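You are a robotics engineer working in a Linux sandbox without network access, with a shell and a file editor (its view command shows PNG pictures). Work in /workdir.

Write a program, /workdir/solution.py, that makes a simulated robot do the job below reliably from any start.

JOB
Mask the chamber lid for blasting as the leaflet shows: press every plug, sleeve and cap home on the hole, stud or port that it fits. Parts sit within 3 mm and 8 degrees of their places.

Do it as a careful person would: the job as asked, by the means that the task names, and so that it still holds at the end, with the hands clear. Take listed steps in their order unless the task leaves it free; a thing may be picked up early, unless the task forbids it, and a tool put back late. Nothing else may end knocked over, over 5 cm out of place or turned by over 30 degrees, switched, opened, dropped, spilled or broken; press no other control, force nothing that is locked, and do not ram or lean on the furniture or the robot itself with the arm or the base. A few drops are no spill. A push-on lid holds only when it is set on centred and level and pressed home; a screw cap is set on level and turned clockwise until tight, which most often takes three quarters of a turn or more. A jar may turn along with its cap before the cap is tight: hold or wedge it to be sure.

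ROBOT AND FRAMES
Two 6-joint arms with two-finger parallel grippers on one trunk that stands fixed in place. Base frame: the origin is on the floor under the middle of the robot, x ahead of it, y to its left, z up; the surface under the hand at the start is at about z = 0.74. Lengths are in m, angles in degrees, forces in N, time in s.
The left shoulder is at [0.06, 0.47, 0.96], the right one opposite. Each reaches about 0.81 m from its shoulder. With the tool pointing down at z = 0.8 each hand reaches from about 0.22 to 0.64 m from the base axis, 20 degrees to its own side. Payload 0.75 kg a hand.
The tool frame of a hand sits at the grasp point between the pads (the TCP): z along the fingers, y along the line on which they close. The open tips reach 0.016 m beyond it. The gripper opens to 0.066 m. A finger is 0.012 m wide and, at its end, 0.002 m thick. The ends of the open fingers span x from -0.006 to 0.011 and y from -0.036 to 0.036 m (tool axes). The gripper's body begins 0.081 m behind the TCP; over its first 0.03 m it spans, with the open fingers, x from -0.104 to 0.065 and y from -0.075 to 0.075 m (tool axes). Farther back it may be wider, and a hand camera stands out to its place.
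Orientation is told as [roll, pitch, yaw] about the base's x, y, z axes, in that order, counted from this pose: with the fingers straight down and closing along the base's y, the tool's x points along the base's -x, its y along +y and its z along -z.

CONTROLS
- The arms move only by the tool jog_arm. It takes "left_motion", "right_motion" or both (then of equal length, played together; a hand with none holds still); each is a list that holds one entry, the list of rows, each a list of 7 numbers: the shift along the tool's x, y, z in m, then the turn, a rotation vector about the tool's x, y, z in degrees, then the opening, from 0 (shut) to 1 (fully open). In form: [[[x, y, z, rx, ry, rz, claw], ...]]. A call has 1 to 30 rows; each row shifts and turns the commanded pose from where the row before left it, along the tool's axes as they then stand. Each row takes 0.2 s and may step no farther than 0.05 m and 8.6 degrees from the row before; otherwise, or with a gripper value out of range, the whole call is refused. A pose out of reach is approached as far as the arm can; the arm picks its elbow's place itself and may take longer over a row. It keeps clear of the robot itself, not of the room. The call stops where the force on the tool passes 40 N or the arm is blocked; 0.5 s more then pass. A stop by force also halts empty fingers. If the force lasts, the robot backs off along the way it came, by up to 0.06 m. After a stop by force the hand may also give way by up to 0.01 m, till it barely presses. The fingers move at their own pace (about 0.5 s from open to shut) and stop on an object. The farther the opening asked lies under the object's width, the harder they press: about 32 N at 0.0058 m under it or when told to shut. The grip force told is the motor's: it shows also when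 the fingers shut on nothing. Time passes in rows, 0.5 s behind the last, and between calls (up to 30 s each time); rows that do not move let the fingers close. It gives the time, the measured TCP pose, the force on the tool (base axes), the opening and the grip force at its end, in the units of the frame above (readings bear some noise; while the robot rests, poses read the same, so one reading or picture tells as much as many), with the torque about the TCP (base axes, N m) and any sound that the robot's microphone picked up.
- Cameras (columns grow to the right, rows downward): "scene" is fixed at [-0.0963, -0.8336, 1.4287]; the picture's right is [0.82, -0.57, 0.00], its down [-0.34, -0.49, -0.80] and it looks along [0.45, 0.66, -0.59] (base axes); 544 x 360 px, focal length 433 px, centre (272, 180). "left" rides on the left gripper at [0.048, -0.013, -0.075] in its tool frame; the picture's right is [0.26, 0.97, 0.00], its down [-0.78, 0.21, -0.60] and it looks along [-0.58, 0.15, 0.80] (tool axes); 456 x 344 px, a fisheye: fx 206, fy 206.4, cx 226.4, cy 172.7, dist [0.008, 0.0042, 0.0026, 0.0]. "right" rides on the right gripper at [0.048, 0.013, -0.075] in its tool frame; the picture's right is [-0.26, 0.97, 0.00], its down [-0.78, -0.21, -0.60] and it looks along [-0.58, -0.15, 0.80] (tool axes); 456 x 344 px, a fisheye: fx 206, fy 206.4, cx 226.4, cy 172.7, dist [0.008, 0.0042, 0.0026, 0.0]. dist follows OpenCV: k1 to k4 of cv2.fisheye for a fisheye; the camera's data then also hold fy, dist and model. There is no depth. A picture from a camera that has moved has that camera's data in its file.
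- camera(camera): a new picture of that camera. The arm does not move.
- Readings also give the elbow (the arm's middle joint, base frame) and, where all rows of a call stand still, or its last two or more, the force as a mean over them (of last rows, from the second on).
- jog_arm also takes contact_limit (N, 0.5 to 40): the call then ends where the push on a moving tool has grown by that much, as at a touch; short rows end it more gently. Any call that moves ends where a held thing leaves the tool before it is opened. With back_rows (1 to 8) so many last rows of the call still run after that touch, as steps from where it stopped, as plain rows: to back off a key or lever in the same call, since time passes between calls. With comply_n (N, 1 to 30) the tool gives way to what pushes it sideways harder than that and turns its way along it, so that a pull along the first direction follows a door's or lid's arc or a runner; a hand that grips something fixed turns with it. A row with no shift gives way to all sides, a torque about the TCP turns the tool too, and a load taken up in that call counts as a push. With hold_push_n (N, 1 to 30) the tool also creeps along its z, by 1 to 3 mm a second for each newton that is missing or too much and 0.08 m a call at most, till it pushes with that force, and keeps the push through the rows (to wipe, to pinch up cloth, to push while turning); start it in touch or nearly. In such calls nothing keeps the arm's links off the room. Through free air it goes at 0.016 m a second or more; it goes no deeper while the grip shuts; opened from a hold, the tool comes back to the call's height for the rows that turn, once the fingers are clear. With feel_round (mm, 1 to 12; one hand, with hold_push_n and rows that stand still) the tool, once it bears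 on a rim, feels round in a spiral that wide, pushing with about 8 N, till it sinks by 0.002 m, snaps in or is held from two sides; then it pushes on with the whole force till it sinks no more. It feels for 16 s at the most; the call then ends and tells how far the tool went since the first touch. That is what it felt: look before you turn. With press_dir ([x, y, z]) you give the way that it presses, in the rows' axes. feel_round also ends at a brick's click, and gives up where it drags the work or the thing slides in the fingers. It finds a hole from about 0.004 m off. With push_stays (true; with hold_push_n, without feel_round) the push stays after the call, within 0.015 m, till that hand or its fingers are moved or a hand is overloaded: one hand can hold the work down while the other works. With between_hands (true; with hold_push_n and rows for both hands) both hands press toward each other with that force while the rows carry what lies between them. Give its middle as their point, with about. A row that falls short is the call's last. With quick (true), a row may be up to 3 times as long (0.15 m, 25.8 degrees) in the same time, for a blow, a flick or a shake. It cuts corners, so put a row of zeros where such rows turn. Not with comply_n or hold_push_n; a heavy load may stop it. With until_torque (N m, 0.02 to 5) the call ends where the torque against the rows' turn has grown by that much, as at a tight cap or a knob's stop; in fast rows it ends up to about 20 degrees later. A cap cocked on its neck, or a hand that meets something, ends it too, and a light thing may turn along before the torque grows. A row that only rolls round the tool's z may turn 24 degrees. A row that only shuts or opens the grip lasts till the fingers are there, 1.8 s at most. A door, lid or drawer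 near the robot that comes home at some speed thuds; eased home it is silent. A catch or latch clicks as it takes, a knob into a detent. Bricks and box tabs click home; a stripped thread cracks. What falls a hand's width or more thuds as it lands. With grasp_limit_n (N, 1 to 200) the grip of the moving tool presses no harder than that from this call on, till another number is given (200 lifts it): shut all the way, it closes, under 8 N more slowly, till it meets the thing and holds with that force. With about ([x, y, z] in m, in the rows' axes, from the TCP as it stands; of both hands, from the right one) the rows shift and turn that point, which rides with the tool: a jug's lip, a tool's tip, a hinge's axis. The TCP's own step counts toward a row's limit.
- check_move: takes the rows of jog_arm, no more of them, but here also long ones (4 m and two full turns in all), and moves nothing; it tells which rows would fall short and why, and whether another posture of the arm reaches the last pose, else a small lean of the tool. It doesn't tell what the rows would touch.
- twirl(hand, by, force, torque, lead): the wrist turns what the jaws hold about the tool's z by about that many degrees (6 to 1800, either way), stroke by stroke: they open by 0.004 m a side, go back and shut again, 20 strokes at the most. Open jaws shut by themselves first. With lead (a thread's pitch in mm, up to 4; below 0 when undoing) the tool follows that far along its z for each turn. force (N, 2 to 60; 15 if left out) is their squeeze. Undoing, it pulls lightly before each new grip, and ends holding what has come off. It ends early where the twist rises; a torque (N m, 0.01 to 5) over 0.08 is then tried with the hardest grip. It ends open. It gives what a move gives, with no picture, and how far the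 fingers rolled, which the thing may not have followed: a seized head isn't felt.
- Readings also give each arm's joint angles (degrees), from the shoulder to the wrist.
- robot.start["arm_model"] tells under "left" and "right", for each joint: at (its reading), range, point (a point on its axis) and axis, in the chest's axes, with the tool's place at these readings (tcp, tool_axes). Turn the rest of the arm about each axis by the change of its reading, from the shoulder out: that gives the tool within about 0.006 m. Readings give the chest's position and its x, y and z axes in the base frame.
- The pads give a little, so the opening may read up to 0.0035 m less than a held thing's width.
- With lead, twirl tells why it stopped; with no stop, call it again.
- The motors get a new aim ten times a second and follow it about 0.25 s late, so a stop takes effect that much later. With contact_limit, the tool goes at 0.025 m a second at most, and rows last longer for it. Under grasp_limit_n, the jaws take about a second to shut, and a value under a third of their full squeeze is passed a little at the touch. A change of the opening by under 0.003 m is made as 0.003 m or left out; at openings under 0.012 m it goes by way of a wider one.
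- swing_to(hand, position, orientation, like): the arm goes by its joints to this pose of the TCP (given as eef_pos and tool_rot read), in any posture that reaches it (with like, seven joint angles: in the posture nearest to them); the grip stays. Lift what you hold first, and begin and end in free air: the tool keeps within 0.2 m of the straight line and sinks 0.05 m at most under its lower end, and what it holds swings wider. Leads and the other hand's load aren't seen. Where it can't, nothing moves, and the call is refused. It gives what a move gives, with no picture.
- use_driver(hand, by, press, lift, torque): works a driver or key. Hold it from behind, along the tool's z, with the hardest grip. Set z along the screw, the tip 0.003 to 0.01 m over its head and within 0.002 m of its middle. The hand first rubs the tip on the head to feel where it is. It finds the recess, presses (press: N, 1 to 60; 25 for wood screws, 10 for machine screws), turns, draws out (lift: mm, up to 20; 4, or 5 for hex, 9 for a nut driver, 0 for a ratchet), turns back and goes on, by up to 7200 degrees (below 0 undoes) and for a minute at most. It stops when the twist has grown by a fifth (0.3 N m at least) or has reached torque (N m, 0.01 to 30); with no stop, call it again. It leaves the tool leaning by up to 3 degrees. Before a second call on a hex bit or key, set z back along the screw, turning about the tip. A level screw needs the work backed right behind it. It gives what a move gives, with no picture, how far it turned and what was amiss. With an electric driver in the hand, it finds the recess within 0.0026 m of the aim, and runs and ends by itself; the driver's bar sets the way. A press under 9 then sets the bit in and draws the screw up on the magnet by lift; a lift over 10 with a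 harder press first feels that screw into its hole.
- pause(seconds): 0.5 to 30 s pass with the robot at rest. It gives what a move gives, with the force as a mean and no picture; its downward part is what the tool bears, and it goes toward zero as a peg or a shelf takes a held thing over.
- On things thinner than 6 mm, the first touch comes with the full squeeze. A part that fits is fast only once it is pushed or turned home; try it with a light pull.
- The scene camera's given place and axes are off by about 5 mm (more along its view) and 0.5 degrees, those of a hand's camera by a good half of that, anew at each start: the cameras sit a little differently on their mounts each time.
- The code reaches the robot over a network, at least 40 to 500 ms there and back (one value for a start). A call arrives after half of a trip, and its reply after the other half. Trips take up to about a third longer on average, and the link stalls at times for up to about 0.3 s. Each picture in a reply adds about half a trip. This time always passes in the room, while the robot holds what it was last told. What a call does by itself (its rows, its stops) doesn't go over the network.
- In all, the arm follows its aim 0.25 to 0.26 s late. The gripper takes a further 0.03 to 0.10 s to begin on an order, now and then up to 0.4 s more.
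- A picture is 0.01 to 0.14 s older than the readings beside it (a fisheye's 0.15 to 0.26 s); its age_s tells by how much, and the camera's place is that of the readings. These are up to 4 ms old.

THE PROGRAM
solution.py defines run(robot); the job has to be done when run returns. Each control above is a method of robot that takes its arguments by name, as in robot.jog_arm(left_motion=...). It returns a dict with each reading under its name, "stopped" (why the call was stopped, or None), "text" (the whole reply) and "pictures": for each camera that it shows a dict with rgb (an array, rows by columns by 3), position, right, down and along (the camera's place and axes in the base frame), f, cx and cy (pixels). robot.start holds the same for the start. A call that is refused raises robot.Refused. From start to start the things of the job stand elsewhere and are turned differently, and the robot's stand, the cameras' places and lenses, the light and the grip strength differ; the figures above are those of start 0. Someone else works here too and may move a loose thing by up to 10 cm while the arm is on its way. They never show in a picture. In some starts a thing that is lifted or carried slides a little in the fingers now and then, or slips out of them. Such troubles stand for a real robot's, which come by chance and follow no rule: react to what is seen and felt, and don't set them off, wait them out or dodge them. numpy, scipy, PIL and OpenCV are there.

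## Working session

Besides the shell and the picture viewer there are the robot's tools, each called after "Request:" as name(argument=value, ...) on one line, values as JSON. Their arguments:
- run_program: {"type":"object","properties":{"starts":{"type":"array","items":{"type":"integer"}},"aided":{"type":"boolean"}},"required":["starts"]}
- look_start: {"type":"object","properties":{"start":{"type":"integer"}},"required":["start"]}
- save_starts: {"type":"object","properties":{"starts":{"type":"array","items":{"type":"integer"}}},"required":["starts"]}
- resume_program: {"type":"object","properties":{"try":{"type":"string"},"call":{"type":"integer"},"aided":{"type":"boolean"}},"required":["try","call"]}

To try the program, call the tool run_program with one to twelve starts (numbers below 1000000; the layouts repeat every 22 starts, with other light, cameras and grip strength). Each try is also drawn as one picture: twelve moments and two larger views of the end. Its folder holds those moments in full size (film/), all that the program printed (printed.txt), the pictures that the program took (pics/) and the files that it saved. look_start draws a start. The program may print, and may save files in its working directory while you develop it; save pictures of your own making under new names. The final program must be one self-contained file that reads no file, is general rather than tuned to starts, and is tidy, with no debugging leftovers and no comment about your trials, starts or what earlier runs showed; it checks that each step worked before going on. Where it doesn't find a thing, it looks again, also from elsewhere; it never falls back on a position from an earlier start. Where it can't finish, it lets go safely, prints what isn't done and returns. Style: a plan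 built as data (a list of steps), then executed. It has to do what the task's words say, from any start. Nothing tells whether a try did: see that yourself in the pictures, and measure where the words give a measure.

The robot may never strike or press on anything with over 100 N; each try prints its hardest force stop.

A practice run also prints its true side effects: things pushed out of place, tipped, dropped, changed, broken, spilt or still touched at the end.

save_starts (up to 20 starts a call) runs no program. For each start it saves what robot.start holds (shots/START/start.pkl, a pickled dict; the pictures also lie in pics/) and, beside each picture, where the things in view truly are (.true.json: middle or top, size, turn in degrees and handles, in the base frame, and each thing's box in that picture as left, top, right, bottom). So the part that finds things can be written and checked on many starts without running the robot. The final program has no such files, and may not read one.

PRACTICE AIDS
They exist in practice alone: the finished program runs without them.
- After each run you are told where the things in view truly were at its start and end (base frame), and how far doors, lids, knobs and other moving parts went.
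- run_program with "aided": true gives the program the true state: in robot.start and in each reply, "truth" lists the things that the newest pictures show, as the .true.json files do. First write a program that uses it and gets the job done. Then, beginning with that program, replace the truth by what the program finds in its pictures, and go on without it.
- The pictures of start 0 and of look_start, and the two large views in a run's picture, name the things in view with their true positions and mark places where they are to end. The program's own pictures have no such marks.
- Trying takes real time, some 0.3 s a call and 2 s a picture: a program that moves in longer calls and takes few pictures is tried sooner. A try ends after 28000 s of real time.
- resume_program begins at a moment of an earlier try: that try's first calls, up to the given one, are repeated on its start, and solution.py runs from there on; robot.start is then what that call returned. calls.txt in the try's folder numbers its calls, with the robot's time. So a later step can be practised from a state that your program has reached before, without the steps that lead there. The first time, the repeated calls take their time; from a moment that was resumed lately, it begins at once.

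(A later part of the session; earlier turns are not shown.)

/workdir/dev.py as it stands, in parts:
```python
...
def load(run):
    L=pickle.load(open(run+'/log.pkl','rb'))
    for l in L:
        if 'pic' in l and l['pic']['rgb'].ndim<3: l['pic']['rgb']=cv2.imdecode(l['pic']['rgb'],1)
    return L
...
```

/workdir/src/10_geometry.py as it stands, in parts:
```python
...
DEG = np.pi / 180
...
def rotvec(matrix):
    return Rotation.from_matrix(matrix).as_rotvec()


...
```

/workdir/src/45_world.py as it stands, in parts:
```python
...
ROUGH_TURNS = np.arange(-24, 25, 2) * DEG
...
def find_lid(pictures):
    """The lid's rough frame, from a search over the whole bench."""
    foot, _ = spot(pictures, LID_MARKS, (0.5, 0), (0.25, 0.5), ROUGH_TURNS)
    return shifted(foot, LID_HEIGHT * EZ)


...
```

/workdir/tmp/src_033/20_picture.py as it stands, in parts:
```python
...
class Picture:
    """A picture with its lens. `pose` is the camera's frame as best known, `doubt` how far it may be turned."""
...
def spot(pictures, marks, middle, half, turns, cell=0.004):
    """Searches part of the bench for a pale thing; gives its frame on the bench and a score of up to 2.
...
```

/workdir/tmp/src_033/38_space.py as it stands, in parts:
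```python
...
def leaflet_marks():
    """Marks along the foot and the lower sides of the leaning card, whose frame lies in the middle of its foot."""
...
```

```bash
cd /workdir && cat src/45_world.py src/38_space.py
```

```text
# ---------------------------------------------------------------- what lies on the bench

WORK_HALF_WIDTH = 0.56
ROUGH_TURNS = np.arange(-24, 25, 2) * DEG
LID_MARKS = plate_marks(LID_HALF, LID_HEIGHT, 0.028)
WALL_MARKS = np.array([(x, y, height, weight / 80) for y in np.linspace(-0.18, 0.18, 40)
                       for x, height, weight in ((-0.008, 0, -1), (-0.02, 0, -1), (0, 0.012, 1), (0, 0.03, 1))])


def find_lid(pictures):
    """The lid's rough frame, from a search over the whole bench."""
    foot, _ = spot(pictures, LID_MARKS, (0.5, 0), (0.25, 0.5), ROUGH_TURNS)
    return shifted(foot, LID_HEIGHT * EZ)


@dataclass(eq=False)
class Part:
    """A loose part. `distance` is that of the nearest view of it, `hole` the seat that it stands in, if any.

    `hollow` is the evidence that a sleeve's open end is the one that its frame takes for it;
    `tried` are the tool's frames in which it could not be got hold of.
    """
    kind: Kind
    pose: np.ndarray
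    distance: float
    hole: Seat = None
    propped: bool = False
    hollow: float = 0.0
    failures: int = 0
    tried: tuple = ()

    @property
    def middle(self):
        return apply(self.pose, self.kind.middle)

    @property
    def usual(self):
        """Whether the part rests in the commonest way of its kind."""
        return abs(self.pose[2, 2] - np.cos(self.kind.rests[0][1] * DEG)) < 0.2

    def move(self, pose):
        """Takes a newly measured frame; a sleeve or cap keeps what is known of its ends."""
        alike = pose[:3, 2] @ self.pose[:3, 2]
        self.pose = pose @ self.kind.end_for_end if self.kind in (SLEEVE, *CAPS) and alike < -0.5 else pose
        self.hollow *= abs(alike) > 0.8


def cover(picture, kind, poses, slack):
    """For each pose, how well the part's silhouette covers its colour (1 at best) when slid by up to `slack`."""
    middle = apply(poses[0], kind.middle)
    scale = picture.focal[0] / picture.range_to(middle)
    margin, size = int(slack * scale) + 1, int(1.25 * np.linalg.norm(kind.half) * scale) + 4
    corner = picture.project(middle).round() - size
    pixels = corner + np.moveaxis(np.mgrid[-margin:2 * size + margin, -margin:2 * size + margin][::-1], 0, -1)
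    seen = picture.shows(pixels)
    colour = (picture.sample(picture.score(kind.colour), pixels) * seen).astype(np.float32)
    found = []
    for pose in poses:
        mask = np.zeros((2 * size, 2 * size), np.uint8)
        for piece in kind.pieces:
            corners = (16 * (picture.project(apply(pose, piece)) - corner)).astype(np.int32)
            cv2.fillConvexPoly(mask, cv2.convexHull(corners), 1, shift=4)
        halo = cv2.dilate(mask, np.ones((3, 3)), iterations=int(4 * MM * scale) + 1).astype(np.float32)
        both, own, near = (cv2.matchTemplate(image.astype(np.float32), shape.astype(np.float32), cv2.TM_CCORR)
                           for image, shape in ((colour, mask), (seen, mask), (colour, halo)))
        scores = both / np.maximum(own + near - both, 0.4 * mask.sum() + 1)
        row, column = np.unravel_index(scores.argmax(), scores.shape)
        found.append((float(scores.max()), picture.project(middle) + (column - margin, row - margin)))
    return found


def best_covers(picture, kind, poses, slack):
    """The three poses that cover best, each with the pixel that its middle has to be slid to."""
    ranked = sorted(zip(cover(picture, kind, poses, slack), poses), key=lambda item: -item[0][0])
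    return [(pose, centre) for (_, centre), pose in ranked[:3]]


def fit_lying(picture, kind, guess, propped=False):
    """Fits a part that rests on something level, or is propped up; gives its frame and how well it agrees (0 to 1)."""
    tilt, rise = (10, 6) if propped else (1, 1)
    spread = spread_about(guess, frame(None, apply(guess, kind.middle)), (tilt, tilt, 12), (6, 6, rise))
    pose, share = fit_part([picture], kind, guess, spread, (4, 3, 2, 2))
    return pose, min(share + 0.15, cover(picture, kind, [pose], 0)[0][0])


def recognise(picture, kind, pixel, level, propped=False):
    """Tries every way for a part to lie, or be propped up, at this pixel; gives the best as `fit_lying` does."""
    poses = []
    for rest in itertools.product((0,) if kind.round else (0, -30, 30), range(10, 180, 20)) if propped else kind.rests:
        height = apply(kind.resting(rest, 0, np.zeros(3)), kind.middle)[2]
        place = picture.on_level(pixel, level + height) - height * EZ
        turns = (0,) if kind.round and rest[1] % 180 == 0 else range(0, 360, 15)
        poses += [kind.resting(rest, turn * DEG, place) for turn in turns]
    fits = []
    for pose, centre in best_covers(picture, kind, poses, 7 * MM):
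        middle = apply(pose, kind.middle)
        fits.append(fit_lying(picture, kind, shifted(pose, picture.on_level(centre, middle[2]) - middle), propped))
    return max(fits, key=lambda item: item[1])


class World:
    """All that is known of the lid, the things that stand round it and the loose parts."""

    def __init__(self, lid, leaflet):
        self.calibration = Calibration(lid)
        self.seats = lid_seats()
        self.leaflet = leaflet
        self.wall = []
        self.bars = []
        self.parts = []
        self.mat = np.zeros((0, 3))

    @property
    def lid(self):
        return self.calibration.lid()

    def loose(self, kind):
        return [part for part in self.parts if part.kind is kind]

    def lacks(self, kind):
        """Whether fewer loose parts of a kind are known for sure than there are bare seats for them."""
        bare = [seat for seat in self.seats if seat.kind is kind and not seat.filled]
        return sum(np.isfinite(part.distance) for part in self.loose(kind)) < len(bare)

    def part_on(self, seat):
        return Part(seat.kind, self.lid @ seat.home, 0.0, seat)

    def has_fallen_on_lid(self, part):
        return bool(part.middle[2] > self.lid[2, 3]) and not part.hole

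    def fixtures(self):
        return [leaflet_solid(self.leaflet), *self.wall, *lid_solids(self.lid, self.seats),
                *(post(bar, *half, 0, BAR_HEIGHT) for bar, half in self.bars)]

    def things(self, without=None):
        loose = [solid for part in self.parts if part is not without for solid in piece_solids(part.kind, part.pose)]
        return self.fixtures() + loose

    def space(self, without=None):
        return Space([BENCH, *self.things(without)])

    def free_spots(self, without=None):
        """Roomy places on the mat: one handy for each arm, and one that both arms reach."""
        room = np.minimum(Space(self.things(without)).distance(self.mat + 6 * MM * EZ), 0.08)
        room -= 0.03 * np.linalg.norm(self.mat - self.lid[:3, 3], axis=1)
        reach = np.array([np.linalg.norm((self.mat - SHOULDER[side])[:, :2], axis=1) for side in SIDES])
        return [self.mat[np.argmax(room - drawback)]
                for drawback in (*(0.15 * abs(reach - 0.44)), 0.6 * np.maximum(reach.max(0) - 0.54, 0))]

    def read_lid(self, arm, picture):
        """Improves the calibration by this picture; gives the lid's frame as the picture shows it, or None."""
        guess, spread = self.calibration.expect(arm.side, arm.q)
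        doubt = np.sqrt(np.trace(spread[3:, 3:]) + 0.01 * np.trace(spread[:3, :3]))
        reaches = (14, 10, 7, 5, 3, 2)[0 if doubt > 12 * MM else 1 if doubt > 2 * MM else 3:]
        if doubt > 12 * MM:
            turns = rotvec(self.lid[:3, :3])[2] + np.arange(-10, 11, 2) * DEG
            foot, _ = spot([picture], LID_MARKS, self.lid[:2, 3], (0.06, 0.06), turns, 0.003)
            guess = inverse(picture.pose) @ shifted(foot, LID_HEIGHT * EZ)
        edges = lid_edges(self.seats)
        clear = ~Space(lid_solids(np.eye(4), self.seats)[2:]).blocks(inverse(guess)[:3, 3], edges[0], -1 * MM)
        T, information, share = fit_lid(picture, [column[clear] for column in edges], guess, 4 * spread, reaches)
        if share < (0.42 if doubt > 4 * MM else 0.3):
            return None
        self.calibration.add(arm.side, arm.q, T, information)
        picture.pose = self.calibration.camera(arm.side, arm.q)
        return picture.pose @ T

    def read_fixtures(self, pictures):
        """Finds the mat, the leaflet, the wall and the two bars."""
        grid = apply(self.lid, np.moveaxis(np.mgrid[-0.3:0.2:0.01, -0.5:0.5:0.01, 0:1], 0, -1)[:, :, 0]) * [1, 1, 0]
        mat = (mosaic(pictures, grid + BENCH_Z * EZ) < -0.3).astype(np.uint8)
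        mat = cv2.erode(cv2.morphologyEx(cv2.medianBlur(mat, 3), cv2.MORPH_CLOSE, np.ones((9, 9))), np.ones((11, 11)))
        self.mat = grid[mat > 0] + BENCH_Z * EZ
        turn = rotvec(self.lid[:3, :3])[2]
        self.leaflet, _ = spot(pictures, leaflet_marks(), self.leaflet[:2, 3], (0.06, 0.08),
                               turn + np.arange(-16, 17) * DEG, 0.003)
        wall, score = spot(pictures, WALL_MARKS, apply(self.lid, [0.33, 0.25, 0])[:2], (0.17, 0),
                           turn + np.arange(-10, 11) * DEG)
        self.wall = [post(wall @ frame(None, 0.1 * EX), 0.105, 1.5, 0, 0.6)] * (score > 0.9)
        for half, sense in zip(BARS_HALF, (1, -1)):
            beside = apply(self.lid, [-0.05, sense * 0.31, 0])[:2]
            bar, score = spot(pictures, plate_marks(half, BAR_HEIGHT, 0.012), beside, (0.16, 0.14),
                              np.arange(-90, 90, 2) * DEG, 0.002)
            self.bars += [(bar, half)] * (score > 1.1)

    def read_parts(self, picture):
        """Adds the parts that this picture shows on the mat, refits those it shows better, forgets those gone."""
        fixtures = Space(self.fixtures())
        self.parts = [part for part in self.parts if not self._is_gone(picture, part)]
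        for kind in KINDS:
            for pixel in self._patches(picture, kind, fixtures):
                self._take_in(picture, kind, pixel)

    def read_strays(self, picture):
        """Looks for missing parts also on and against the lid and the bars, in whatever way they may lie."""
        for kind in KINDS:
            if self.lacks(kind) and kind is not SLEEVE:
                known = [self.lid @ seat.home for seat in self.seats if seat.kind is kind and seat.filled]
                known += [part.pose for part in self.loose(kind) if np.isfinite(part.distance)]
                solids = [solid for pose in known for solid in piece_solids(kind, pose)]
                for pixel in self._patches(picture, kind, Space([leaflet_solid(self.leaflet), *self.wall, *solids])):
                    self._take_in_stray(picture, kind, pixel)

    def read_sleeve_on_lid(self, pictures):
        """Looks for a sleeve that has fallen on the lid, where only its outline tells it from the pale metal."""
        solids, options = lid_solids(self.lid, self.seats)[2:], []
        for picture in pictures:
            picture.hide([corners_of(T, half - 2 * MM, max(corner - 2 * MM, 0)) for T, half, corner in solids])
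        flat = np.moveaxis(np.mgrid[-80:81, -130:131, 0:1], 0, -1)[:, :, 0] * MM
        free = Space(solids).distance(apply(self.lid, flat + 7 * MM * EZ)) > 4 * MM
        free &= (abs(flat[..., :2]) < LID_HALF).all(2)
        for rest, height, turns in zip(SLEEVE.rests, (8 * MM, 26 * MM), (range(0, 180, 10), (0,))):
            edges = grey_edges(pictures, apply(self.lid, flat + height * EZ))
            for turn in turns:
                pose, shape = SLEEVE.resting(rest, turn * DEG, np.zeros(3)), np.zeros((41, 41), np.float32)
                corners = 16 * (20 + 0.95 * apply(pose, SLEEVE.points)[:, 1::-1] / MM)
                cv2.fillConvexPoly(shape, cv2.convexHull(corners.astype(np.int32)), 1, shift=4)
                rim = np.gradient(shape)
                scores = free * sum(cv2.filter2D(a, -1, b) for a, b in zip(edges, rim)) / np.hypot(*rim).sum()
                options.append((scores.max(), self.lid @ shifted(pose, flat.reshape(-1, 3)[scores.argmax()])))
        score, pose = max(options, key=lambda option: option[0])
        if score > 0.2:
            self.parts.append(Part(SLEEVE, pose, 0.2))

    def _patches(self, picture, kind, ignored):
        """The middles of the patches that have the colour and about the size of this kind, apart from some solids."""
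        pixels = np.argwhere((picture.score(kind.colour) > 0.5) & (picture.hidden == 0))[:, ::-1]
        places = picture.on_level(pixels, BENCH_Z + 6 * MM)
        near = (picture.range_to(places) < 0.42) & (abs(apply(inverse(self.lid), places)[:, 1]) < WORK_HALF_WIDTH)
        pixels = pixels[near][~ignored.blocks(picture.pose[:3, 3], places[near], 1.5 * MM)]
        mask = np.zeros_like(picture.hidden)
        mask[pixels[:, 1], pixels[:, 0]] = 1
        count, labels, stats, centres = cv2.connectedComponentsWithStats(
            cv2.morphologyEx(mask, cv2.MORPH_OPEN, np.ones((3, 3))))
        areas = stats[:, cv2.CC_STAT_AREA] * (picture.range_to(picture.on_level(centres, BENCH_Z + 8 * MM))
                                              / picture.focal[0]) ** 2
        small, middling, large = np.sort(2 * kind.half)
        low, high = HUES.get(kind.colour, (-np.inf, np.inf))
        return [centres[k] for k in range(1, count) if 0.3 * small * middling < areas[k] < 2.6 * middling * large
                and low < np.percentile(hue_of(picture.smooth[labels == k]), 12) < high]

    def _is_gone(self, picture, part):
        pixels = picture.project(part.middle + 0.4 * (apply(part.pose, part.kind.points[::7]) - part.middle))
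        return (not part.hole and picture.range_to(part.middle) < 0.3 and picture.shows(pixels).all()
                and not self.space(part).blocks(picture.pose[:3, 3], part.middle, 3 * MM)
                and picture.sample(picture.score(part.kind.colour), pixels[None]).max() < 0.3)

    def _take_in(self, picture, kind, pixel):
        place = picture.on_level(pixel, BENCH_Z + 8 * MM)
        distance, size, eye = picture.range_to(place), np.linalg.norm(kind.half), picture.pose[:3, 3]
        if any(part.kind is kind and np.linalg.norm(part.middle - place) < size / 2 and part.distance < distance
               for part in self.parts):
            return
        pose, quality = recognise(picture, kind, pixel, BENCH_Z)
        fixtures, points, middle = Space(self.fixtures()), apply(pose, kind.points), apply(pose, kind.middle)
        whole = (picture.shows(picture.project(points)) & ~fixtures.blocks(eye, points)).mean()
        ring = np.r_[middle[:2], BENCH_Z] + circle(size + 12 * MM, 24)
        ring = picture.project(ring[~fixtures.blocks(eye, ring, 2 * MM)])
        on_mat = (picture.sample(picture.paleness[0], ring[None])[0] < -0.3)[picture.shows(ring)] if len(ring) else []
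        if quality < 0.62 or whole < 0.7 or fixtures.distance(points).min() < -3 * MM:
            return
        if len(on_mat) < 4 or on_mat.mean() < 0.5:
            return
        if kind is SLEEVE and (len(on_mat) < 8 or on_mat.mean() < 0.72 or whole < 0.9):
            return
        found = Part(kind, pose, distance + 0.5 * max(0.85 - quality, 0) + 0.6 * (1 - whole))
        found.distance += 0.06 * (not found.usual)
        self._list(found)

    def _take_in_stray(self, picture, kind, pixel):
        fixtures, level, options = Space(self.fixtures()), BENCH_Z, []
        for top, half in [*((shifted(bar, BAR_HEIGHT * EZ), half) for bar, half in self.bars), (self.lid, LID_HALF)]:
            if (abs(apply(inverse(top), picture.on_level(pixel, top[2, 3] + 8 * MM))[:2]) < half + 3 * MM).all():
                level = top[2, 3]
        place = picture.on_level(pixel, level + 8 * MM)
        distance = picture.range_to(place)
        picture.screen(fixtures, place, np.linalg.norm(kind.half))
        for seat in self.seats:
            pose = self.lid @ seat.home @ frame(None, 2 * MM * EZ)
            middle = apply(pose, kind.proud.middle)
            near = np.linalg.norm(picture.on_level(pixel, middle[2]) - middle) < 9 * MM
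            if near and seat.takes(kind) and not seat.filled:
                options.append((fit_lying(picture, kind.proud, pose)[1] + 0.1, Part(kind, pose, distance, seat)))
        for propped in (False, True):
            pose, quality = recognise(picture, kind, pixel, level, propped)
            points = apply(pose, kind.points)
            shown = picture.shows(picture.project(points)).mean()
            if -9 * MM < fixtures.distance(points).min() < 0.03 and shown > 0.55:
                options.append((quality - 0.08 * propped, Part(kind, pose, distance + 0.1, propped=propped)))
        quality, found = max(options, key=lambda option: option[0], default=(0, None))
        if quality > 0.62:
            self._list(found)

    def _list(self, found):
        twins = [part for part in self.parts if part.kind is found.kind
                 and np.linalg.norm(part.middle - found.middle) < 1.1 * np.linalg.norm(part.kind.half)]
        if not twins:
            self.parts.append(found)
        elif found.distance < twins[0].distance and not twins[0].hole:
            twins[0].move(found.pose)
            twins[0].distance, twins[0].hole, twins[0].propped = found.distance, found.hole, found.propped


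# ---------------------------------------------------------------- room for the hand

PAD_MIDDLE, FINGER_TIP = 3.7 * MM, 15.7 * MM
FINGER = np.array([[15.7, -1.3, 8.7, 0, 2], [0, -6.3, 12, 1.2, 9], [-20, -14, 18.5, 2.7, 18],
                   [-48, -27, 28, 5, 27], [-72, -23, 23, 6, 31]]) * MM
HAND_BLOCKS = np.array([[[-74, -26, 14, -75, -40], [-100, -40, 25, -75, -40]],
                        [[-74, -26, 14, 40, 75], [-100, -40, 25, 40, 75]],
                        [[-74, -27, 27, -40, 40], [-100, -40, 27, -40, 40]],
                        [[-70, 38, 56, -24, 24], [-85, 27, 64, -24, 24]],
                        [[-102, -106, -96, -24, 24], [-120, -112, -55, -24, 24]],
                        [[-120, -112, -40, -24, 24], [-136, -85, -40, -24, 24]],
                        [[-100, -40, 22, -26, 26], [-160, -40, 22, -26, 26]],
                        [[-160, -28, 28, -28, 28], [-230, -28, 28, -28, 28]]]) * MM
FOREARM_BLOCKS = np.array([[[z, -28, 28, -28, 28], [z - 70, -28, 28, -28, 28]] for z in (0, -70, -140)]) * MM


def skin(block):
    """Points on the surface of a block that is given by its two ends, each as (z, x from, x to, y from, y to)."""
    steps = np.linspace(0, 1, 5)
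    grid = np.array([p for p in itertools.product(steps, repeat=3) if 0 in p or 1 in p])
    z, x0, x1, y0, y1 = (block[0] + grid[:, 2:] * (block[1] - block[0])).T
    return np.stack([x0 + grid[:, 0] * (x1 - x0), y0 + grid[:, 1] * (y1 - y0), z], 1)


def finger_skins(opening):
    return np.array([(skin(FINGER[k:k + 2]) + opening / 2 * EY) * [1, sense, 1]
                     for k in range(len(FINGER) - 1) for sense in (1, -1)])


BODY_SKINS, FOREARM_SKINS = (np.array([skin(block) for block in blocks]) for blocks in (HAND_BLOCKS, FOREARM_BLOCKS))
HAND_MARGINS = np.r_[np.repeat([0.5, 1.5, 2.5, 3], 2), [4] * len(HAND_BLOCKS)] * MM


def box_distance(points, half, corner):
    """Signed distance to boxes whose upright edges are rounded by `corner`."""
    over = abs(points) - half
    x, y, z = over[..., 0] + corner, over[..., 1] + corner, over[..., 2]
    flat = np.hypot(np.maximum(x, 0), np.maximum(y, 0)) + np.minimum(np.maximum(x, y), 0) - corner
    return np.hypot(np.maximum(flat, 0), np.maximum(z, 0)) + np.minimum(np.maximum(flat, z), 0)


def post(T, half_x, half_y, low, high, corner=0.0):
    """A solid along the z axis of T: its frame, half size and corner radius."""
    return T @ frame(None, (low + high) / 2 * EZ), np.array([half_x, half_y, (high - low) / 2]), corner


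def pillar(T, radius, low, high):
    return post(T, radius, radius, low, high, radius)


def corners_of(T, half, corner):
    """Points whose convex hull is this solid."""
    rim = np.sign(circle(1, 14) + [1e-6, 1e-6, 0]) * (half - corner) + circle(corner, 14)
    return apply(T, np.vstack([rim + half * EZ, rim - half * EZ]))


def piece_solids(kind, T):
    return [post(T, *piece.max(0)[:2], piece[:, 2].min(), piece[:, 2].max(), piece[:, 0].max() * kind.round)
            for piece in kind.pieces]


def lid_solids(lid, seats):
    solids = [post(lid, *LID_HALF, -LID_HEIGHT, 0, LID_CORNER), post(lid, 0.062, 0.138, -LID_HEIGHT, -0.026)]
    for seat in seats:
        mouth = lid @ seat.mouth
        if seat.kind is SLEEVE:
            solids.append(pillar(mouth, 0.004, -seat.sink, 0))
        elif seat.kind is SLOT_PLUG:
            solids.append(post(mouth, 0.01, 0.022, -0.012, 0))
        elif seat.sink:
            solids.append(pillar(mouth, seat.rings[-1][0], -0.045, 0))
        if seat.filled:
            solids += piece_solids(seat.kind, lid @ seat.home)
    return solids


class Space:
    """Solids that the arm keeps clear of."""

    def __init__(self, solids):
        poses, self.half, self.corner = (np.array(column) for column in zip(*solids))
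        self.back = inverse(poses)

    def _local(self, points):
        return np.einsum("sij,...j->...si", self.back[:, :3, :3], points) + self.back[:, :3, 3]

    def distance(self, points):
        """From each point to the nearest solid."""
        return box_distance(self._local(points), self.half, self.corner).min(-1)

    def blocks(self, eyes, points, margin=0.0):
        """Whether the solids, taken as boxes grown by the margin, cut the lines from the eyes to the points."""
        start, end = self._local(eyes), self._local(points)
        first, second = ((sense * (self.half + margin) - start) / (end - start + 1e-12) for sense in (1, -1))
        enter, leave = np.minimum(first, second).max(-1), np.maximum(first, second).min(-1)
        return ((enter < leave) & (enter < 1) & (leave > 0)).any(-1)

    def gap(self, frames, skins, margins, enough):
        """For each frame, the least room beyond their margins that the skins have, up to `enough`."""
        least = np.full(len(frames), enough)
        if not len(frames):
            return least
        middles = skins.mean(1)
        reach = np.linalg.norm(skins - middles[:, None], axis=2).max(1) + margins + enough
        centres = middles @ frames[:, :3, :3].swapaxes(1, 2) + frames[:, None, :3, 3]
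        low, high = centres.min((0, 1)), centres.max((0, 1))
        near = box_distance(self.back[:, :3] @ np.r_[(low + high) / 2, 1], self.half, self.corner)
        for s in np.flatnonzero(near < np.linalg.norm(high - low) / 2 + reach.max()):
            f, k = np.nonzero(box_distance(apply(self.back[s], centres), self.half[s], self.corner[s]) < reach)
            local = self.back[s] @ frames[f]
            points = skins[k] @ local[:, :3, :3].swapaxes(1, 2) + local[:, None, :3, 3]
            np.minimum.at(least, f, box_distance(points, self.half[s], self.corner[s]).min(1) - margins[k])
        return least

    def closing_gap(self, tools, opening, width, enough):
        """For each frame of the tool, the room round the fingertips as they close from an opening to a width."""
        skins = np.vstack([finger_skins(now)[:2] for now in np.arange(width, opening, 6 * MM)])
        return self.gap(tools, skins, np.full(len(skins), HAND_MARGINS[0]), enough)

    def arm_gap(self, side, q, opening, enough, load=None):
        """The room round the forearm, the hand and its load (a skin) at each of these true joint angles."""
        frames = chain(side, q)
        skins, margins = np.vstack([finger_skins(opening), BODY_SKINS]), HAND_MARGINS
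        if load is not None:
            skins, margins = np.vstack([skins, load[None]]), np.r_[margins, 0]
        return np.minimum(self.gap(frames[-1], skins, margins, enough),
                          self.gap(frames[4], FOREARM_SKINS, np.full(len(FOREARM_SKINS), 6 * MM), enough))


LEAFLET_HALF, LEAFLET_LEAN = 0.21, 26 * DEG
BAR_HEIGHT = 0.014
BARS_HALF = (np.array([0.015, 0.091]), np.array([0.017, 0.0755]))
BENCH = post(np.eye(4), 2, 2, 0, BENCH_Z)


def leaflet_marks():
    """Marks along the foot and the lower sides of the leaning card, whose frame lies in the middle of its foot."""
    along = np.linspace(-LEAFLET_HALF + 0.01, LEAFLET_HALF - 0.01, 40)
    rows = [(x, y, height, weight / 160) for y in along
            for x, height, weight in ((-0.006, 0, -1), (-0.014, 0, -1), (0.006, 0.012, 1), (0.015, 0.03, 1))]
    rows += [(height * np.tan(LEAFLET_LEAN), sense * (LEAFLET_HALF + out), height, -np.sign(out) / 32)
             for height in (0.012, 0.03, 0.06, 0.1) for sense in (1, -1) for out in (-0.014, -0.006, 0.006, 0.014)]
    return np.array(rows)


def leaflet_solid(foot):
    """The card and the room behind it."""
    return post(foot @ spun(EY, LEAFLET_LEAN) @ frame(None, 0.09 * EX), 0.095, LEAFLET_HALF + 0.008, 0, 0.305)
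```

Request:
save_starts(starts=[303,311,312,313,314,315,316,317,318,319,320,321,322,323,324,325,326,327,328,329])

```text
shots/303: start.pkl, pics/000_scene.true.json, pics/000_right.true.json, pics/000_left.true.json
shots/311: start.pkl, pics/000_scene.true.json, pics/000_right.true.json, pics/000_left.true.json
shots/312: start.pkl, pics/000_scene.true.json, pics/000_right.true.json, pics/000_left.true.json
shots/313: start.pkl, pics/000_scene.true.json, pics/000_right.true.json, pics/000_left.true.json
shots/314: start.pkl, pics/000_scene.true.json, pics/000_right.true.json, pics/000_left.true.json
shots/315: start.pkl, pics/000_scene.true.json, pics/000_right.true.json, pics/000_left.true.json
shots/316: start.pkl, pics/000_scene.true.json, pics/000_right.true.json, pics/000_left.true.json
shots/317: start.pkl, pics/000_scene.true.json, pics/000_right.true.json, pics/000_left.true.json
shots/318: start.pkl, pics/000_scene.true.json, pics/000_right.true.json, pics/000_left.true.json
shots/319: start.pkl, pics/000_scene.true.json, pics/000_right.true.json, pics/000_left.true.json
shots/320: start.pkl, pics/000_scene.true.json, pics/000_right.true.json, pics/000_left.true.json
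shots/321: start.pkl, pics/000_scene.true.json, pics/000_right.true.json, pics/000_left.true.json
shots/322: start.pkl, pics/000_scene.true.json, pics/000_right.true.json, pics/000_left.true.json
shots/323: start.pkl, pics/000_scene.true.json, pics/000_right.true.json, pics/000_left.true.json
shots/324: start.pkl, pics/000_scene.true.json, pics/000_right.true.json, pics/000_left.true.json
shots/325: start.pkl, pics/000_scene.true.json, pics/000_right.true.json, pics/000_left.true.json
shots/326: start.pkl, pics/000_scene.true.json, pics/000_right.true.json, pics/000_left.true.json
shots/327: start.pkl, pics/000_scene.true.json, pics/000_right.true.json, pics/000_left.true.json
shots/328: start.pkl, pics/000_scene.true.json, pics/000_right.true.json, pics/000_left.true.json
shots/329: start.pkl, pics/000_scene.true.json, pics/000_right.true.json, pics/000_left.true.json
```

```bash
cd /workdir && cat src/20_picture.py; cat dev.py; ls shots
```

```text
# ---------------------------------------------------------------- pictures

CAMERA_MOUNT = {
    "left": frame(Rotation.from_matrix([[0.2556, -0.7757, -0.5771], [0.9668, 0.2049, 0.1528],
                                        [0.0, -0.597, 0.8023]]).as_matrix(), [0.048, -0.0125, -0.075]),
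    "right": frame(Rotation.from_matrix([[-0.2556, -0.7757, -0.5771], [0.9668, -0.2049, -0.1528],
                                         [0.0, -0.597, 0.8023]]).as_matrix(), [0.048, 0.0125, -0.075]),
}
FISHEYE_RIM = 222
GAMMA = 2.2
BENCH_Z = 0.74


class Picture:
    """A picture with its lens. `pose` is the camera's frame as best known, `doubt` how far it may be turned."""

    def __init__(self, data, doubt=0.5 * DEG):
        self.doubt, self.taken = doubt, None
        self.rgb = np.ascontiguousarray(data["rgb"])
        axes = np.array([data["right"], data["down"], data["along"]]).T
        self.pose = frame(Rotation.from_matrix(axes).as_matrix(), data["position"])
        self.focal = np.array([data["f"], data.get("fy", data["f"])])
        self.centre = np.array([data["cx"], data["cy"]]) - 0.5
        self.dist = data["dist"] if data.get("model") == "fisheye" else None
        self.smooth = cv2.GaussianBlur(self.rgb.astype(np.float32), (0, 0), 0.6)
        self.scores = {}
        self.hidden = np.zeros(self.rgb.shape[:2], np.uint8)
        if self.dist is not None:
            rows, columns = np.indices(self.hidden.shape)
            self.hidden[np.hypot(columns - self.centre[0], rows - self.centre[1]) > FISHEYE_RIM] = 1

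    def _stretch(self, angle):
        k, square = self.dist, angle * angle
        return 1 + square * (k[0] + square * (k[1] + square * (k[2] + square * k[3])))

    def pixel(self, points):
        """Pixels of points in the camera's frame."""
        if self.dist is None:
            return points[..., :2] / np.maximum(points[..., 2:], 1e-6) * self.focal + self.centre
        radius = np.hypot(points[..., 0], points[..., 1]) + 1e-12
        angle = np.arctan2(radius, points[..., 2])
        return points[..., :2] * (angle * self._stretch(angle) / radius)[..., None] * self.focal + self.centre

    def project(self, points):
        """Pixels of points in the base frame."""
        return self.pixel(apply(inverse(self.pose), points))

    def ray(self, pixels):
        """Directions, in the base frame, in which these pixels look."""
        flat = (np.asarray(pixels, float) - self.centre) / self.focal
        radius = np.linalg.norm(flat, axis=-1, keepdims=True) + 1e-12
        angle = np.arctan(radius)
        if self.dist is not None:
            for _ in range(8):
                angle = radius / self._stretch(angle)
        return np.concatenate([flat * np.sin(angle) / radius, np.cos(angle)], -1) @ self.pose[:3, :3].T

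    def on_level(self, pixels, z):
        """Where these pixels' rays meet the height z."""
        rays = self.ray(pixels)
        return self.pose[:3, 3] + rays * (z - self.pose[2, 3]) / np.minimum(rays[..., 2:], -1e-3)

    def shows(self, pixels):
        """Whether these pixels lie in the picture and clear of the hand."""
        height, width = self.hidden.shape
        u, v = np.moveaxis(np.round(np.clip(pixels, -1, 9999)).astype(int), -1, 0)
        inside = (u >= 3) & (u < width - 3) & (v >= 3) & (v < height - 3)
        return inside & (self.hidden[np.clip(v, 0, height - 1), np.clip(u, 0, width - 1)] == 0)

    def hide(self, bodies):
        """Marks what lies behind these convex bodies as hidden."""
        for points in bodies:
            hull = cv2.convexHull(np.round(self.project(points)).astype(np.int32))
            cv2.fillConvexPoly(self.hidden, hull, 1)
            cv2.polylines(self.hidden, [hull], True, 1, 2)

    def screen(self, space, middle, radius):
        """Marks as hidden what the solids of a space hide of a ball."""
        distance, eye = self.range_to(middle), self.pose[:3, 3]
        pixels = np.argwhere(self.hidden == 0)[:, ::-1]
        pixels = pixels[abs(pixels - self.project(middle)).max(1) < 1.5 * self.focal[0] * radius / distance]
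        u, v = pixels[space.blocks(eye, eye + (distance - radius / 2) * self.ray(pixels))].T
        self.hidden[v, u] = 1

    def range_to(self, points):
        return np.linalg.norm(points - self.pose[:3, 3], axis=-1)

    def sample(self, image, pixels):
        pixels = pixels.astype(np.float32)
        return cv2.remap(image, pixels[..., 0], pixels[..., 1], cv2.INTER_LINEAR)

    def score(self, colour):
        if colour not in self.scores:
            self.scores[colour] = colour_score(self.smooth, colour).astype(np.float32)
        return self.scores[colour]

    def sharp(self):
        return self.rgb.astype(np.float32)

    def paleness(self):
        """Near 1 on white and grey, near -1 on the blue mat; and where that can be told."""
        rgb = self.smooth
        top, bottom = rgb.max(2), rgb.min(2)
        blue = np.clip(((rgb[..., 2] - rgb[..., 0]) / (rgb[..., 2] + 10) - 0.12) / 0.15, 0, 1)
        lit = (1 - np.clip((85 - top) / 25, 0, 1) * (1 - blue)) * (top > 35)
        grey = np.clip((bottom / (top + 1) - 0.55) / 0.15, 0, 1)
        return ((1 - blue) * grey - blue).astype(np.float32), lit.astype(np.float32)


def mosaic(pictures, grid):
    """The paleness at these points, from the pictures that show them best; 0 where none does."""
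    total, weights = 0, 0.15 / 0.04 ** 2
    for picture in pictures:
        pixels = picture.project(grid)
        pale, lit = (picture.sample(image, pixels) for image in picture.paleness)
        weight = lit * picture.shows(pixels) / (0.002 + picture.range_to(grid) * picture.doubt) ** 2
        total, weights = total + weight * pale, weights + weight
    return (total / weights).astype(np.float32)


def grey_edges(pictures, grid):
    """Where, along each axis of a level grid, these pictures agree on a step from darker grey to lighter (up to 1)."""
    total, weights = 0, 1.0
    for picture in pictures:
        pixels = picture.project(grid)
        rgb = picture.sample(picture.smooth, pixels)
        grey = picture.shows(pixels) & (rgb.min(2) > 0.65 * rgb.max(2))
        weight = cv2.erode(grey.astype(np.uint8), np.ones((5, 5))) * unit(picture.pose[:3, 3] - grid)[..., 2] ** 4
        fine, coarse = (cv2.GaussianBlur(grey * rgb.mean(2), (0, 0), blur)
                        / (cv2.GaussianBlur(1.0 * grey, (0, 0), blur) + 1e-3) for blur in (0.7, 5))
        slopes = np.array(np.gradient(fine - coarse))
        total, weights = total + weight * slopes / np.hypot(np.hypot(*slopes), 6), weights + weight
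    return (total / weights).astype(np.float32)


def spot(pictures, marks, middle, half, turns, cell=0.004):
    """Searches part of the bench for a pale thing; gives its frame on the bench and a score of up to 2.

    `marks` are rows (x, y, height, weight) in the thing's frame: pale where the weight is positive, else mat.
    """
    reach = int(np.hypot(*marks[:, :2].T).max() / cell) + 2
    axes = [m + cell * np.arange(-int(h / cell) - reach, int(h / cell) + reach + 1) for m, h in zip(middle, half)]
    grid = np.stack([*np.meshgrid(*axes, indexing="ij"), np.full((len(axes[0]), len(axes[1])), BENCH_Z)], -1)
    views = {height: mosaic(pictures, grid + height * EZ) for height in np.unique(marks[:, 2])}
    found = []
    for turn in turns:
        cells = np.round(apply(spun(EZ, turn), marks[:, :3])[:, :2] / cell).astype(int) + reach
        score = 0
        for height, view in views.items():
            kernel, level = np.zeros((2 * reach + 1, 2 * reach + 1), np.float32), marks[:, 2] == height
            np.add.at(kernel, tuple(cells[level].T), marks[level, 3])
            score = score + cv2.matchTemplate(view, kernel, cv2.TM_CCORR)
        at = np.array(np.unravel_index(score.argmax(), score.shape))
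        found.append((frame(rot(turn * EZ), grid[tuple(at + reach)]), float(score.max())))
    return max(found, key=lambda item: item[1])


def plate_marks(half, height, border):
    """Marks for a pale plate of this half size with mat all round it."""
    axes = [np.arange(-h - border, h + border, 0.002) + 0.001 for h in half]
    flat = np.stack(np.meshgrid(*axes), -1).reshape(-1, 2)
    gap = (abs(flat) - half).max(1)
    plate, round_it = gap < 0, gap > 0.003
    return np.c_[flat, np.full(len(flat), height), plate / plate.sum() - round_it / round_it.sum()]


def find_edges(picture, image, pixels, normals, reach, least):
    """Looks along each normal for the steepest fall of `image`; gives the offsets and which are sound."""
    steps = np.arange(-reach - 1.5, reach + 1.51, 0.5)
    line = (pixels[:, None] + steps[None, :, None] * normals[:, None]).astype(np.float32)
    profile = cv2.remap(image, line[..., 0], line[..., 1], cv2.INTER_CUBIC)
    fall, steps = profile[:, :-4] - profile[:, 4:], steps[2:-2]
    best = 1 + (fall * np.exp(-0.5 * (steps / reach) ** 2))[:, 1:-1].argmax(1)
    before, peak, after = (fall[np.arange(len(best)), best + k] for k in (-1, 0, 1))
    offsets = steps[best] + 0.5 * np.clip(0.5 * (before - after) / np.minimum(before - 2 * peak + after, -1e-6), -1, 1)
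    sound = (peak > least) & (peak >= before) & (peak >= after)
    return offsets, sound & picture.shows(pixels + offsets[:, None] * normals)


def edge_slopes(picture, T, points, normals):
    """How far each point's pixel moves along its normal for a small twist of the frame T (in the camera's)."""
    base = picture.pixel(apply(T, points))
    return np.stack([((picture.pixel(apply(T @ twist(1e-5 * e), points)) - base) * normals).sum(1) / 1e-5
                     for e in np.eye(6)], 1)
import glob,pickle,sys,json,time
for _f in sorted(glob.glob('/workdir/src/*.py')): exec(compile(open(_f).read(),_f,'exec'))
from tools import *
np.set_printoptions(linewidth=200,suppress=True)
def load(run):
    L=pickle.load(open(run+'/log.pkl','rb'))
    for l in L:
        if 'pic' in l and l['pic']['rgb'].ndim<3: l['pic']['rgb']=cv2.imdecode(l['pic']['rgb'],1)
    return L
def cams(run): return [l for l in load(run) if l['kind']=='cam']
def tread(h,r): return frame(Rotation.from_euler('xyz',r[h+'_tool_rot'],degrees=True).as_matrix(),r[h+"_eef_pos"])@TOOL_DOWN
def dots(p,uv,s=2,im=None,col=(0,0,255),r=1):
    if im is None: im=cv2.resize(p.rgb[...,::-1],None,fx=s,fy=s,interpolation=cv2.INTER_CUBIC)
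    for u in uv:
        if abs(u).max()<2000: cv2.circle(im,(int((u[0]*s+(s-1)/2)*16),int((u[1]*s+(s-1)/2)*16)),int(16*r),col,-1,cv2.LINE_AA,4)
    return im
def pic_of(l,x=None):
    p=Picture(l['pic']); cal=Calibration(np.eye(4)); cal.x=l['x'] if x is None else x
    if l['h']!='scene': p.tool=cal.tool(l['h'],l['q'][l['h']]); p.pose=p.tool@cal.mount(l["h"]); p.hide(apply(p.tool,finger_skins(l["r"][l["h"]+"_opening"])))
    return p
def crop(p,P,half=45,s=4,uv=None):
    u=p.project(np.array(P)[None])[0]; M=np.array([[s,0,s*(half-u[0])],[0,s,s*(half-u[1])]],float)
    im=cv2.warpAffine(p.rgb[...,::-1],M,(2*half*s,2*half*s),flags=cv2.INTER_CUBIC)
    for k,W in enumerate(uv or []):
        for w in W: cv2.circle(im,tuple(int(v*16) for v in M@[w[0],w[1],1]),16,[(0,0,255),(0,255,255),(255,0,255)][k],-1,cv2.LINE_AA,4)
    return im
def rect(p,T,xs,ys,s=10,grid=5):
    """picture resampled on plane z=0 of T; xs, ys ranges in mm; columns=x, rows=y"""
    X,Y=np.meshgrid(np.arange(xs[0],xs[1],1/s),np.arange(ys[0],ys[1],1/s)); P=apply(T,np.stack([X,Y,0*X],-1)*MM)
    uv=p.project(P).astype(np.float32); im=cv2.remap(p.rgb[...,::-1],uv[...,0],uv[...,1],cv2.INTER_CUBIC); return im
def ruled(im,xs,ys,s=10,grid=5):
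    im=im.copy(); o=im.copy()
    for v in range(-300,300,grid):
        if xs[0]<=v<xs[1]: u=int((v-xs[0])*s); cv2.line(o,(u,0),(u,9999),(0,200,0) if v else (0,0,255)); cv2.putText(im,str(v),(u+1,10),0,.35,(0,0,255));cv2.putText(o,str(v),(u+1,10),0,.35,(0,0,255))
        if ys[0]<=v<ys[1]: u=int((v-ys[0])*s); cv2.line(o,(0,u),(9999,u),(0,200,0) if v else (0,0,255)); cv2.putText(im,str(v),(0,u-1),0,.35,(0,0,255));cv2.putText(o,str(v),(0,u-1),0,.35,(0,0,255))
    return cv2.addWeighted(im,.55,o,.45,0)
NAME={'small masking plug':SMALL_PLUG,'large masking plug':LARGE_PLUG,'stud sleeve':SLEEVE,'slot plug':SLOT_PLUG,'wide port cap':WIDE_CAP,'narrow port cap':NARROW_CAP}
def truth_of(s):
    out=[]
    for f in glob.glob(f'/workdir/shots/*/pics/000_*.true.json'):
        if int(f.split('/')[3])%22==s%22:
            for t in json.load(open(f))['things']:
                if t['name'] in NAME and not any(o['name']==t['name'] and np.linalg.norm(np.subtract(o['centre'],t['centre']))<.008 for o in out): out.append(t)
    return out
def world_of(run):
    d=pickle.load(open(run+'/world.pkl','rb')); w=World(np.eye(4),d['leaflet']); w.calibration.x=d['x']; w.wall,w.bars=d['wall'],d['bars']
    w.parts=[Part(next(k for k in KINDS if k.name==n),P,ds) for n,P,ds in d['parts']]; return w
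def topview(w,pics,s=1000):
    X,Y=np.meshgrid(np.arange(.82,.18,-1/s),w.lid[1,3]+np.arange(.58,-.58,-1/s),indexing='ij'); G=np.stack([X,Y,0*X+.748],-1); tot=0; ws=1e-9; F=Space(w.fixtures())
    for p in pics:
        uv=p.project(G); wt=p.shows(uv)/p.range_to(G)**8*(1-.999*cv2.resize(F.blocks(p.pose[:3,3],G[::4,::4]).astype(np.float32),G.shape[1::-1])); tot=tot+wt[...,None]*p.sample(p.sharp,uv); ws=ws+wt
    im=np.ascontiguousarray((tot/ws[...,None]).astype(np.uint8)[...,::-1]); px=lambda P:np.c_[(Y[0,0]-P[:,1])*s,(X[0,0]-P[:,0])*s].astype(np.int32)
    for T,h,c in w.fixtures():
        B=apply(T,np.array(list(itertools.product((1,-1),repeat=3)))*h); cv2.polylines(im,[cv2.convexHull(px(B))],True,(255,0,255),1)
    for p in w.parts:
        for pc in p.kind.pieces: cv2.polylines(im,[cv2.convexHull(px(apply(p.pose,pc)))],True,(0,0,0) if p.kind.colour in('white','yellow') else (255,255,255),1)
    return im
def world_at(run,n):
    d=[w for w in pickle.load(open(run+'/worlds.pkl','rb')) if w['n']<=n][-1]; w=World(np.eye(4),d['leaflet']); w.calibration.x=d['x']; w.wall,w.bars,w.mat=d['wall'],d['bars'],d['mat']
    for s,f in zip(w.seats,d['filled']): s.filled=f
    w.parts=[Part(next(k for k in KINDS if k.name==n),P,ds) for n,P,ds in d['parts']]; return w
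def outl(p,k,pose,sp=1.5):
    T=inverse(p.pose)@pose; return p.pixel(apply(T,outline(k.pieces,T,sp*MM)[0]))
def grid_of(ims,n,f='tmp/a.png'):
    ims=list(ims)
    while len(ims)%n: ims.append(0*ims[0])
    cv2.imwrite(f,np.vstack([np.hstack(ims[i:i+n]) for i in range(0,len(ims),n)]))
0
1
10
11
12
13
14
15
16
17
18
19
2
20
21
22
23
24
25
3
303
311
312
313
314
315
316
317
318
319
320
321
322
323
324
325
326
327
328
329
4
5
6
7
8
9
```

```bash
cd /workdir && cat > t62.py <<'E'
from dev import *
import os
# leaflet estimates from the start pictures
T={}
for f in glob.glob('shots/*/pics/000_*.true.json'):
    for t in json.load(open(f))['things']:
        if t['name']=='leaflet': T[int(f.split('/')[1])%22]=t
for s in sorted(int(x) for x in os.listdir('shots')):
    st=pickle.load(open(f'shots/{s}/start.pkl','rb'))
    P=[Picture(d,(0.5 if n=='scene' else 4)*DEG) for n,d in st['pictures'].items()]
    lid=find_lid(P); lf,sc=spot(P,leaflet_marks(),lid[:2,3]+(0.15,0),(0.15,0.55),ROUGH_TURNS)
    t=T.get(s%22)
    print(s,s%22,np.round(lid[:2,3],3),np.round(lf[:2,3],3),round(rotvec(lf[:3,:3])[2]/DEG),'score %.2f'%sc,t and np.round((lf[:2,3]-t['centre'][:2])*1000))
E
python t62.py
```

```text
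0 0 [ 0.436 -0.128] [ 0.53  -0.412] 0 score 1.65 [-110.    5.]
1 1 [ 0.536 -0.044] [ 0.646 -0.352] 4 score 1.56 [-108.  -17.]
2 2 [ 0.428 -0.048] [ 0.55  -0.348] 2 score 1.53 None
3 3 [ 0.44  -0.188] [ 0.558 -0.396] -4 score 1.13 [-95.  15.]
4 4 [0.504 0.244] [ 0.626 -0.044] 0 score 1.58 [-88. -19.]
5 5 [ 0.488 -0.156] [ 0.61 -0.44] 0 score 1.72 [-104.  -15.]
6 6 [ 0.5  -0.04] [ 0.622 -0.348] 2 score 1.77 None
7 7 [0.544 0.02 ] [ 0.666 -0.272] 2 score 1.68 None
8 8 [ 0.484 -0.04 ] [ 0.562 -0.252] -2 score 1.51 [-105.    1.]
9 9 [0.44 0.02] [ 0.522 -0.276] -4 score 1.58 [-95.   2.]
10 10 [ 0.484 -0.048] [ 0.61 -0.34] 2 score 1.86 None
11 11 [0.496 0.064] [ 0.602 -0.228] -4 score 1.64 None
12 12 [ 0.444 -0.144] [ 0.562 -0.432] 0 score 1.59 [-102.   -7.]
13 13 [0.396 0.068] [ 0.514 -0.18 ] 2 score 1.05 [-96.  26.]
14 14 [0.444 0.016] [ 0.562 -0.26 ] 4 score 1.37 [-102.   -9.]
15 15 [0.44  0.024] [ 0.542 -0.288] 2 score 1.46 [-106.   -5.]
16 16 [ 0.496 -0.236] [ 0.61  -0.532] -2 score 1.17 [-93.  10.]
17 17 [ 0.416 -0.072] [ 0.526 -0.3  ] -2 score 1.18 [-134.   34.]
18 18 [ 0.496 -0.048] [ 0.622 -0.34 ] 2 score 1.68 None
19 19 [0.484 0.012] [ 0.59  -0.272] 0 score 1.61 [-104.    5.]
20 20 [0.544 0.02 ] [ 0.682 -0.22 ] 4 score 0.90 None
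21 21 [ 0.448 -0.136] [ 0.566 -0.404] 0 score 1.58 [-102.  -11.]
22 0 [ 0.452 -0.144] [ 0.554 -0.424] 0 score 1.79 [-86.  -7.]
23 1 [ 0.556 -0.044] [ 0.666 -0.348] 4 score 1.60 [-88. -13.]
24 2 [ 0.444 -0.052] [ 0.57  -0.348] 2 score 1.65 None
25 3 [ 0.432 -0.18 ] [ 0.538 -0.388] -2 score 1.14 [-115.   23.]
303 17 [ 0.428 -0.076] [ 0.546 -0.168] -2 score 0.79 [-114.  166.]
311 3 [ 0.432 -0.196] [ 0.546 -0.424] 0 score 1.43 [-107.  -13.]
312 4 [0.5   0.272] [ 0.618 -0.024] 2 score 1.56 [-96.   1.]
313 5 [ 0.496 -0.14 ] [ 0.634 -0.428] 0 score 1.06 [-80.  -3.]
314 6 [ 0.492 -0.044] [ 0.614 -0.348] 2 score 1.71 None
315 7 [0.54  0.008] [ 0.662 -0.284] 2 score 1.87 None
316 8 [ 0.488 -0.044] [ 0.562 -0.264] 0 score 1.19 [-105.  -11.]
317 9 [0.428 0.016] [ 0.502 -0.268] -4 score 1.67 [-115.   10.]
318 10 [ 0.476 -0.04 ] [ 0.602 -0.332] 0 score 1.72 None
319 11 [0.488 0.036] [ 0.598 -0.26 ] -2 score 1.68 None
320 12 [ 0.448 -0.132] [ 0.574 -0.428] 2 score 1.47 [-90.  -3.]
321 13 [0.4   0.052] [ 0.53  -0.212] -2 score 0.95 [-80.  -6.]
322 14 [0.448 0.02 ] [ 0.574 -0.244] 0 score 1.63 [-90.   7.]
323 15 [0.456 0.024] [ 0.558 -0.28 ] 2 score 1.47 [-90.   3.]
324 16 [ 0.496 -0.248] [ 0.602 -0.552] 0 score 1.48 [-101.  -10.]
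325 17 [ 0.44  -0.084] [ 0.554 -0.34 ] 2 score 1.59 [-106.   -6.]
326 18 [ 0.492 -0.028] [ 0.61  -0.324] 2 score 1.75 None
327 19 [0.488 0.012] [ 0.586 -0.28 ] 0 score 1.50 [-108.   -3.]
328 20 [ 0.552 -0.004] [ 0.674 -0.24 ] -20 score 1.10 None
329 21 [ 0.448 -0.136] [ 0.574 -0.396] 2 score 1.40 [-94.  -3.]
```

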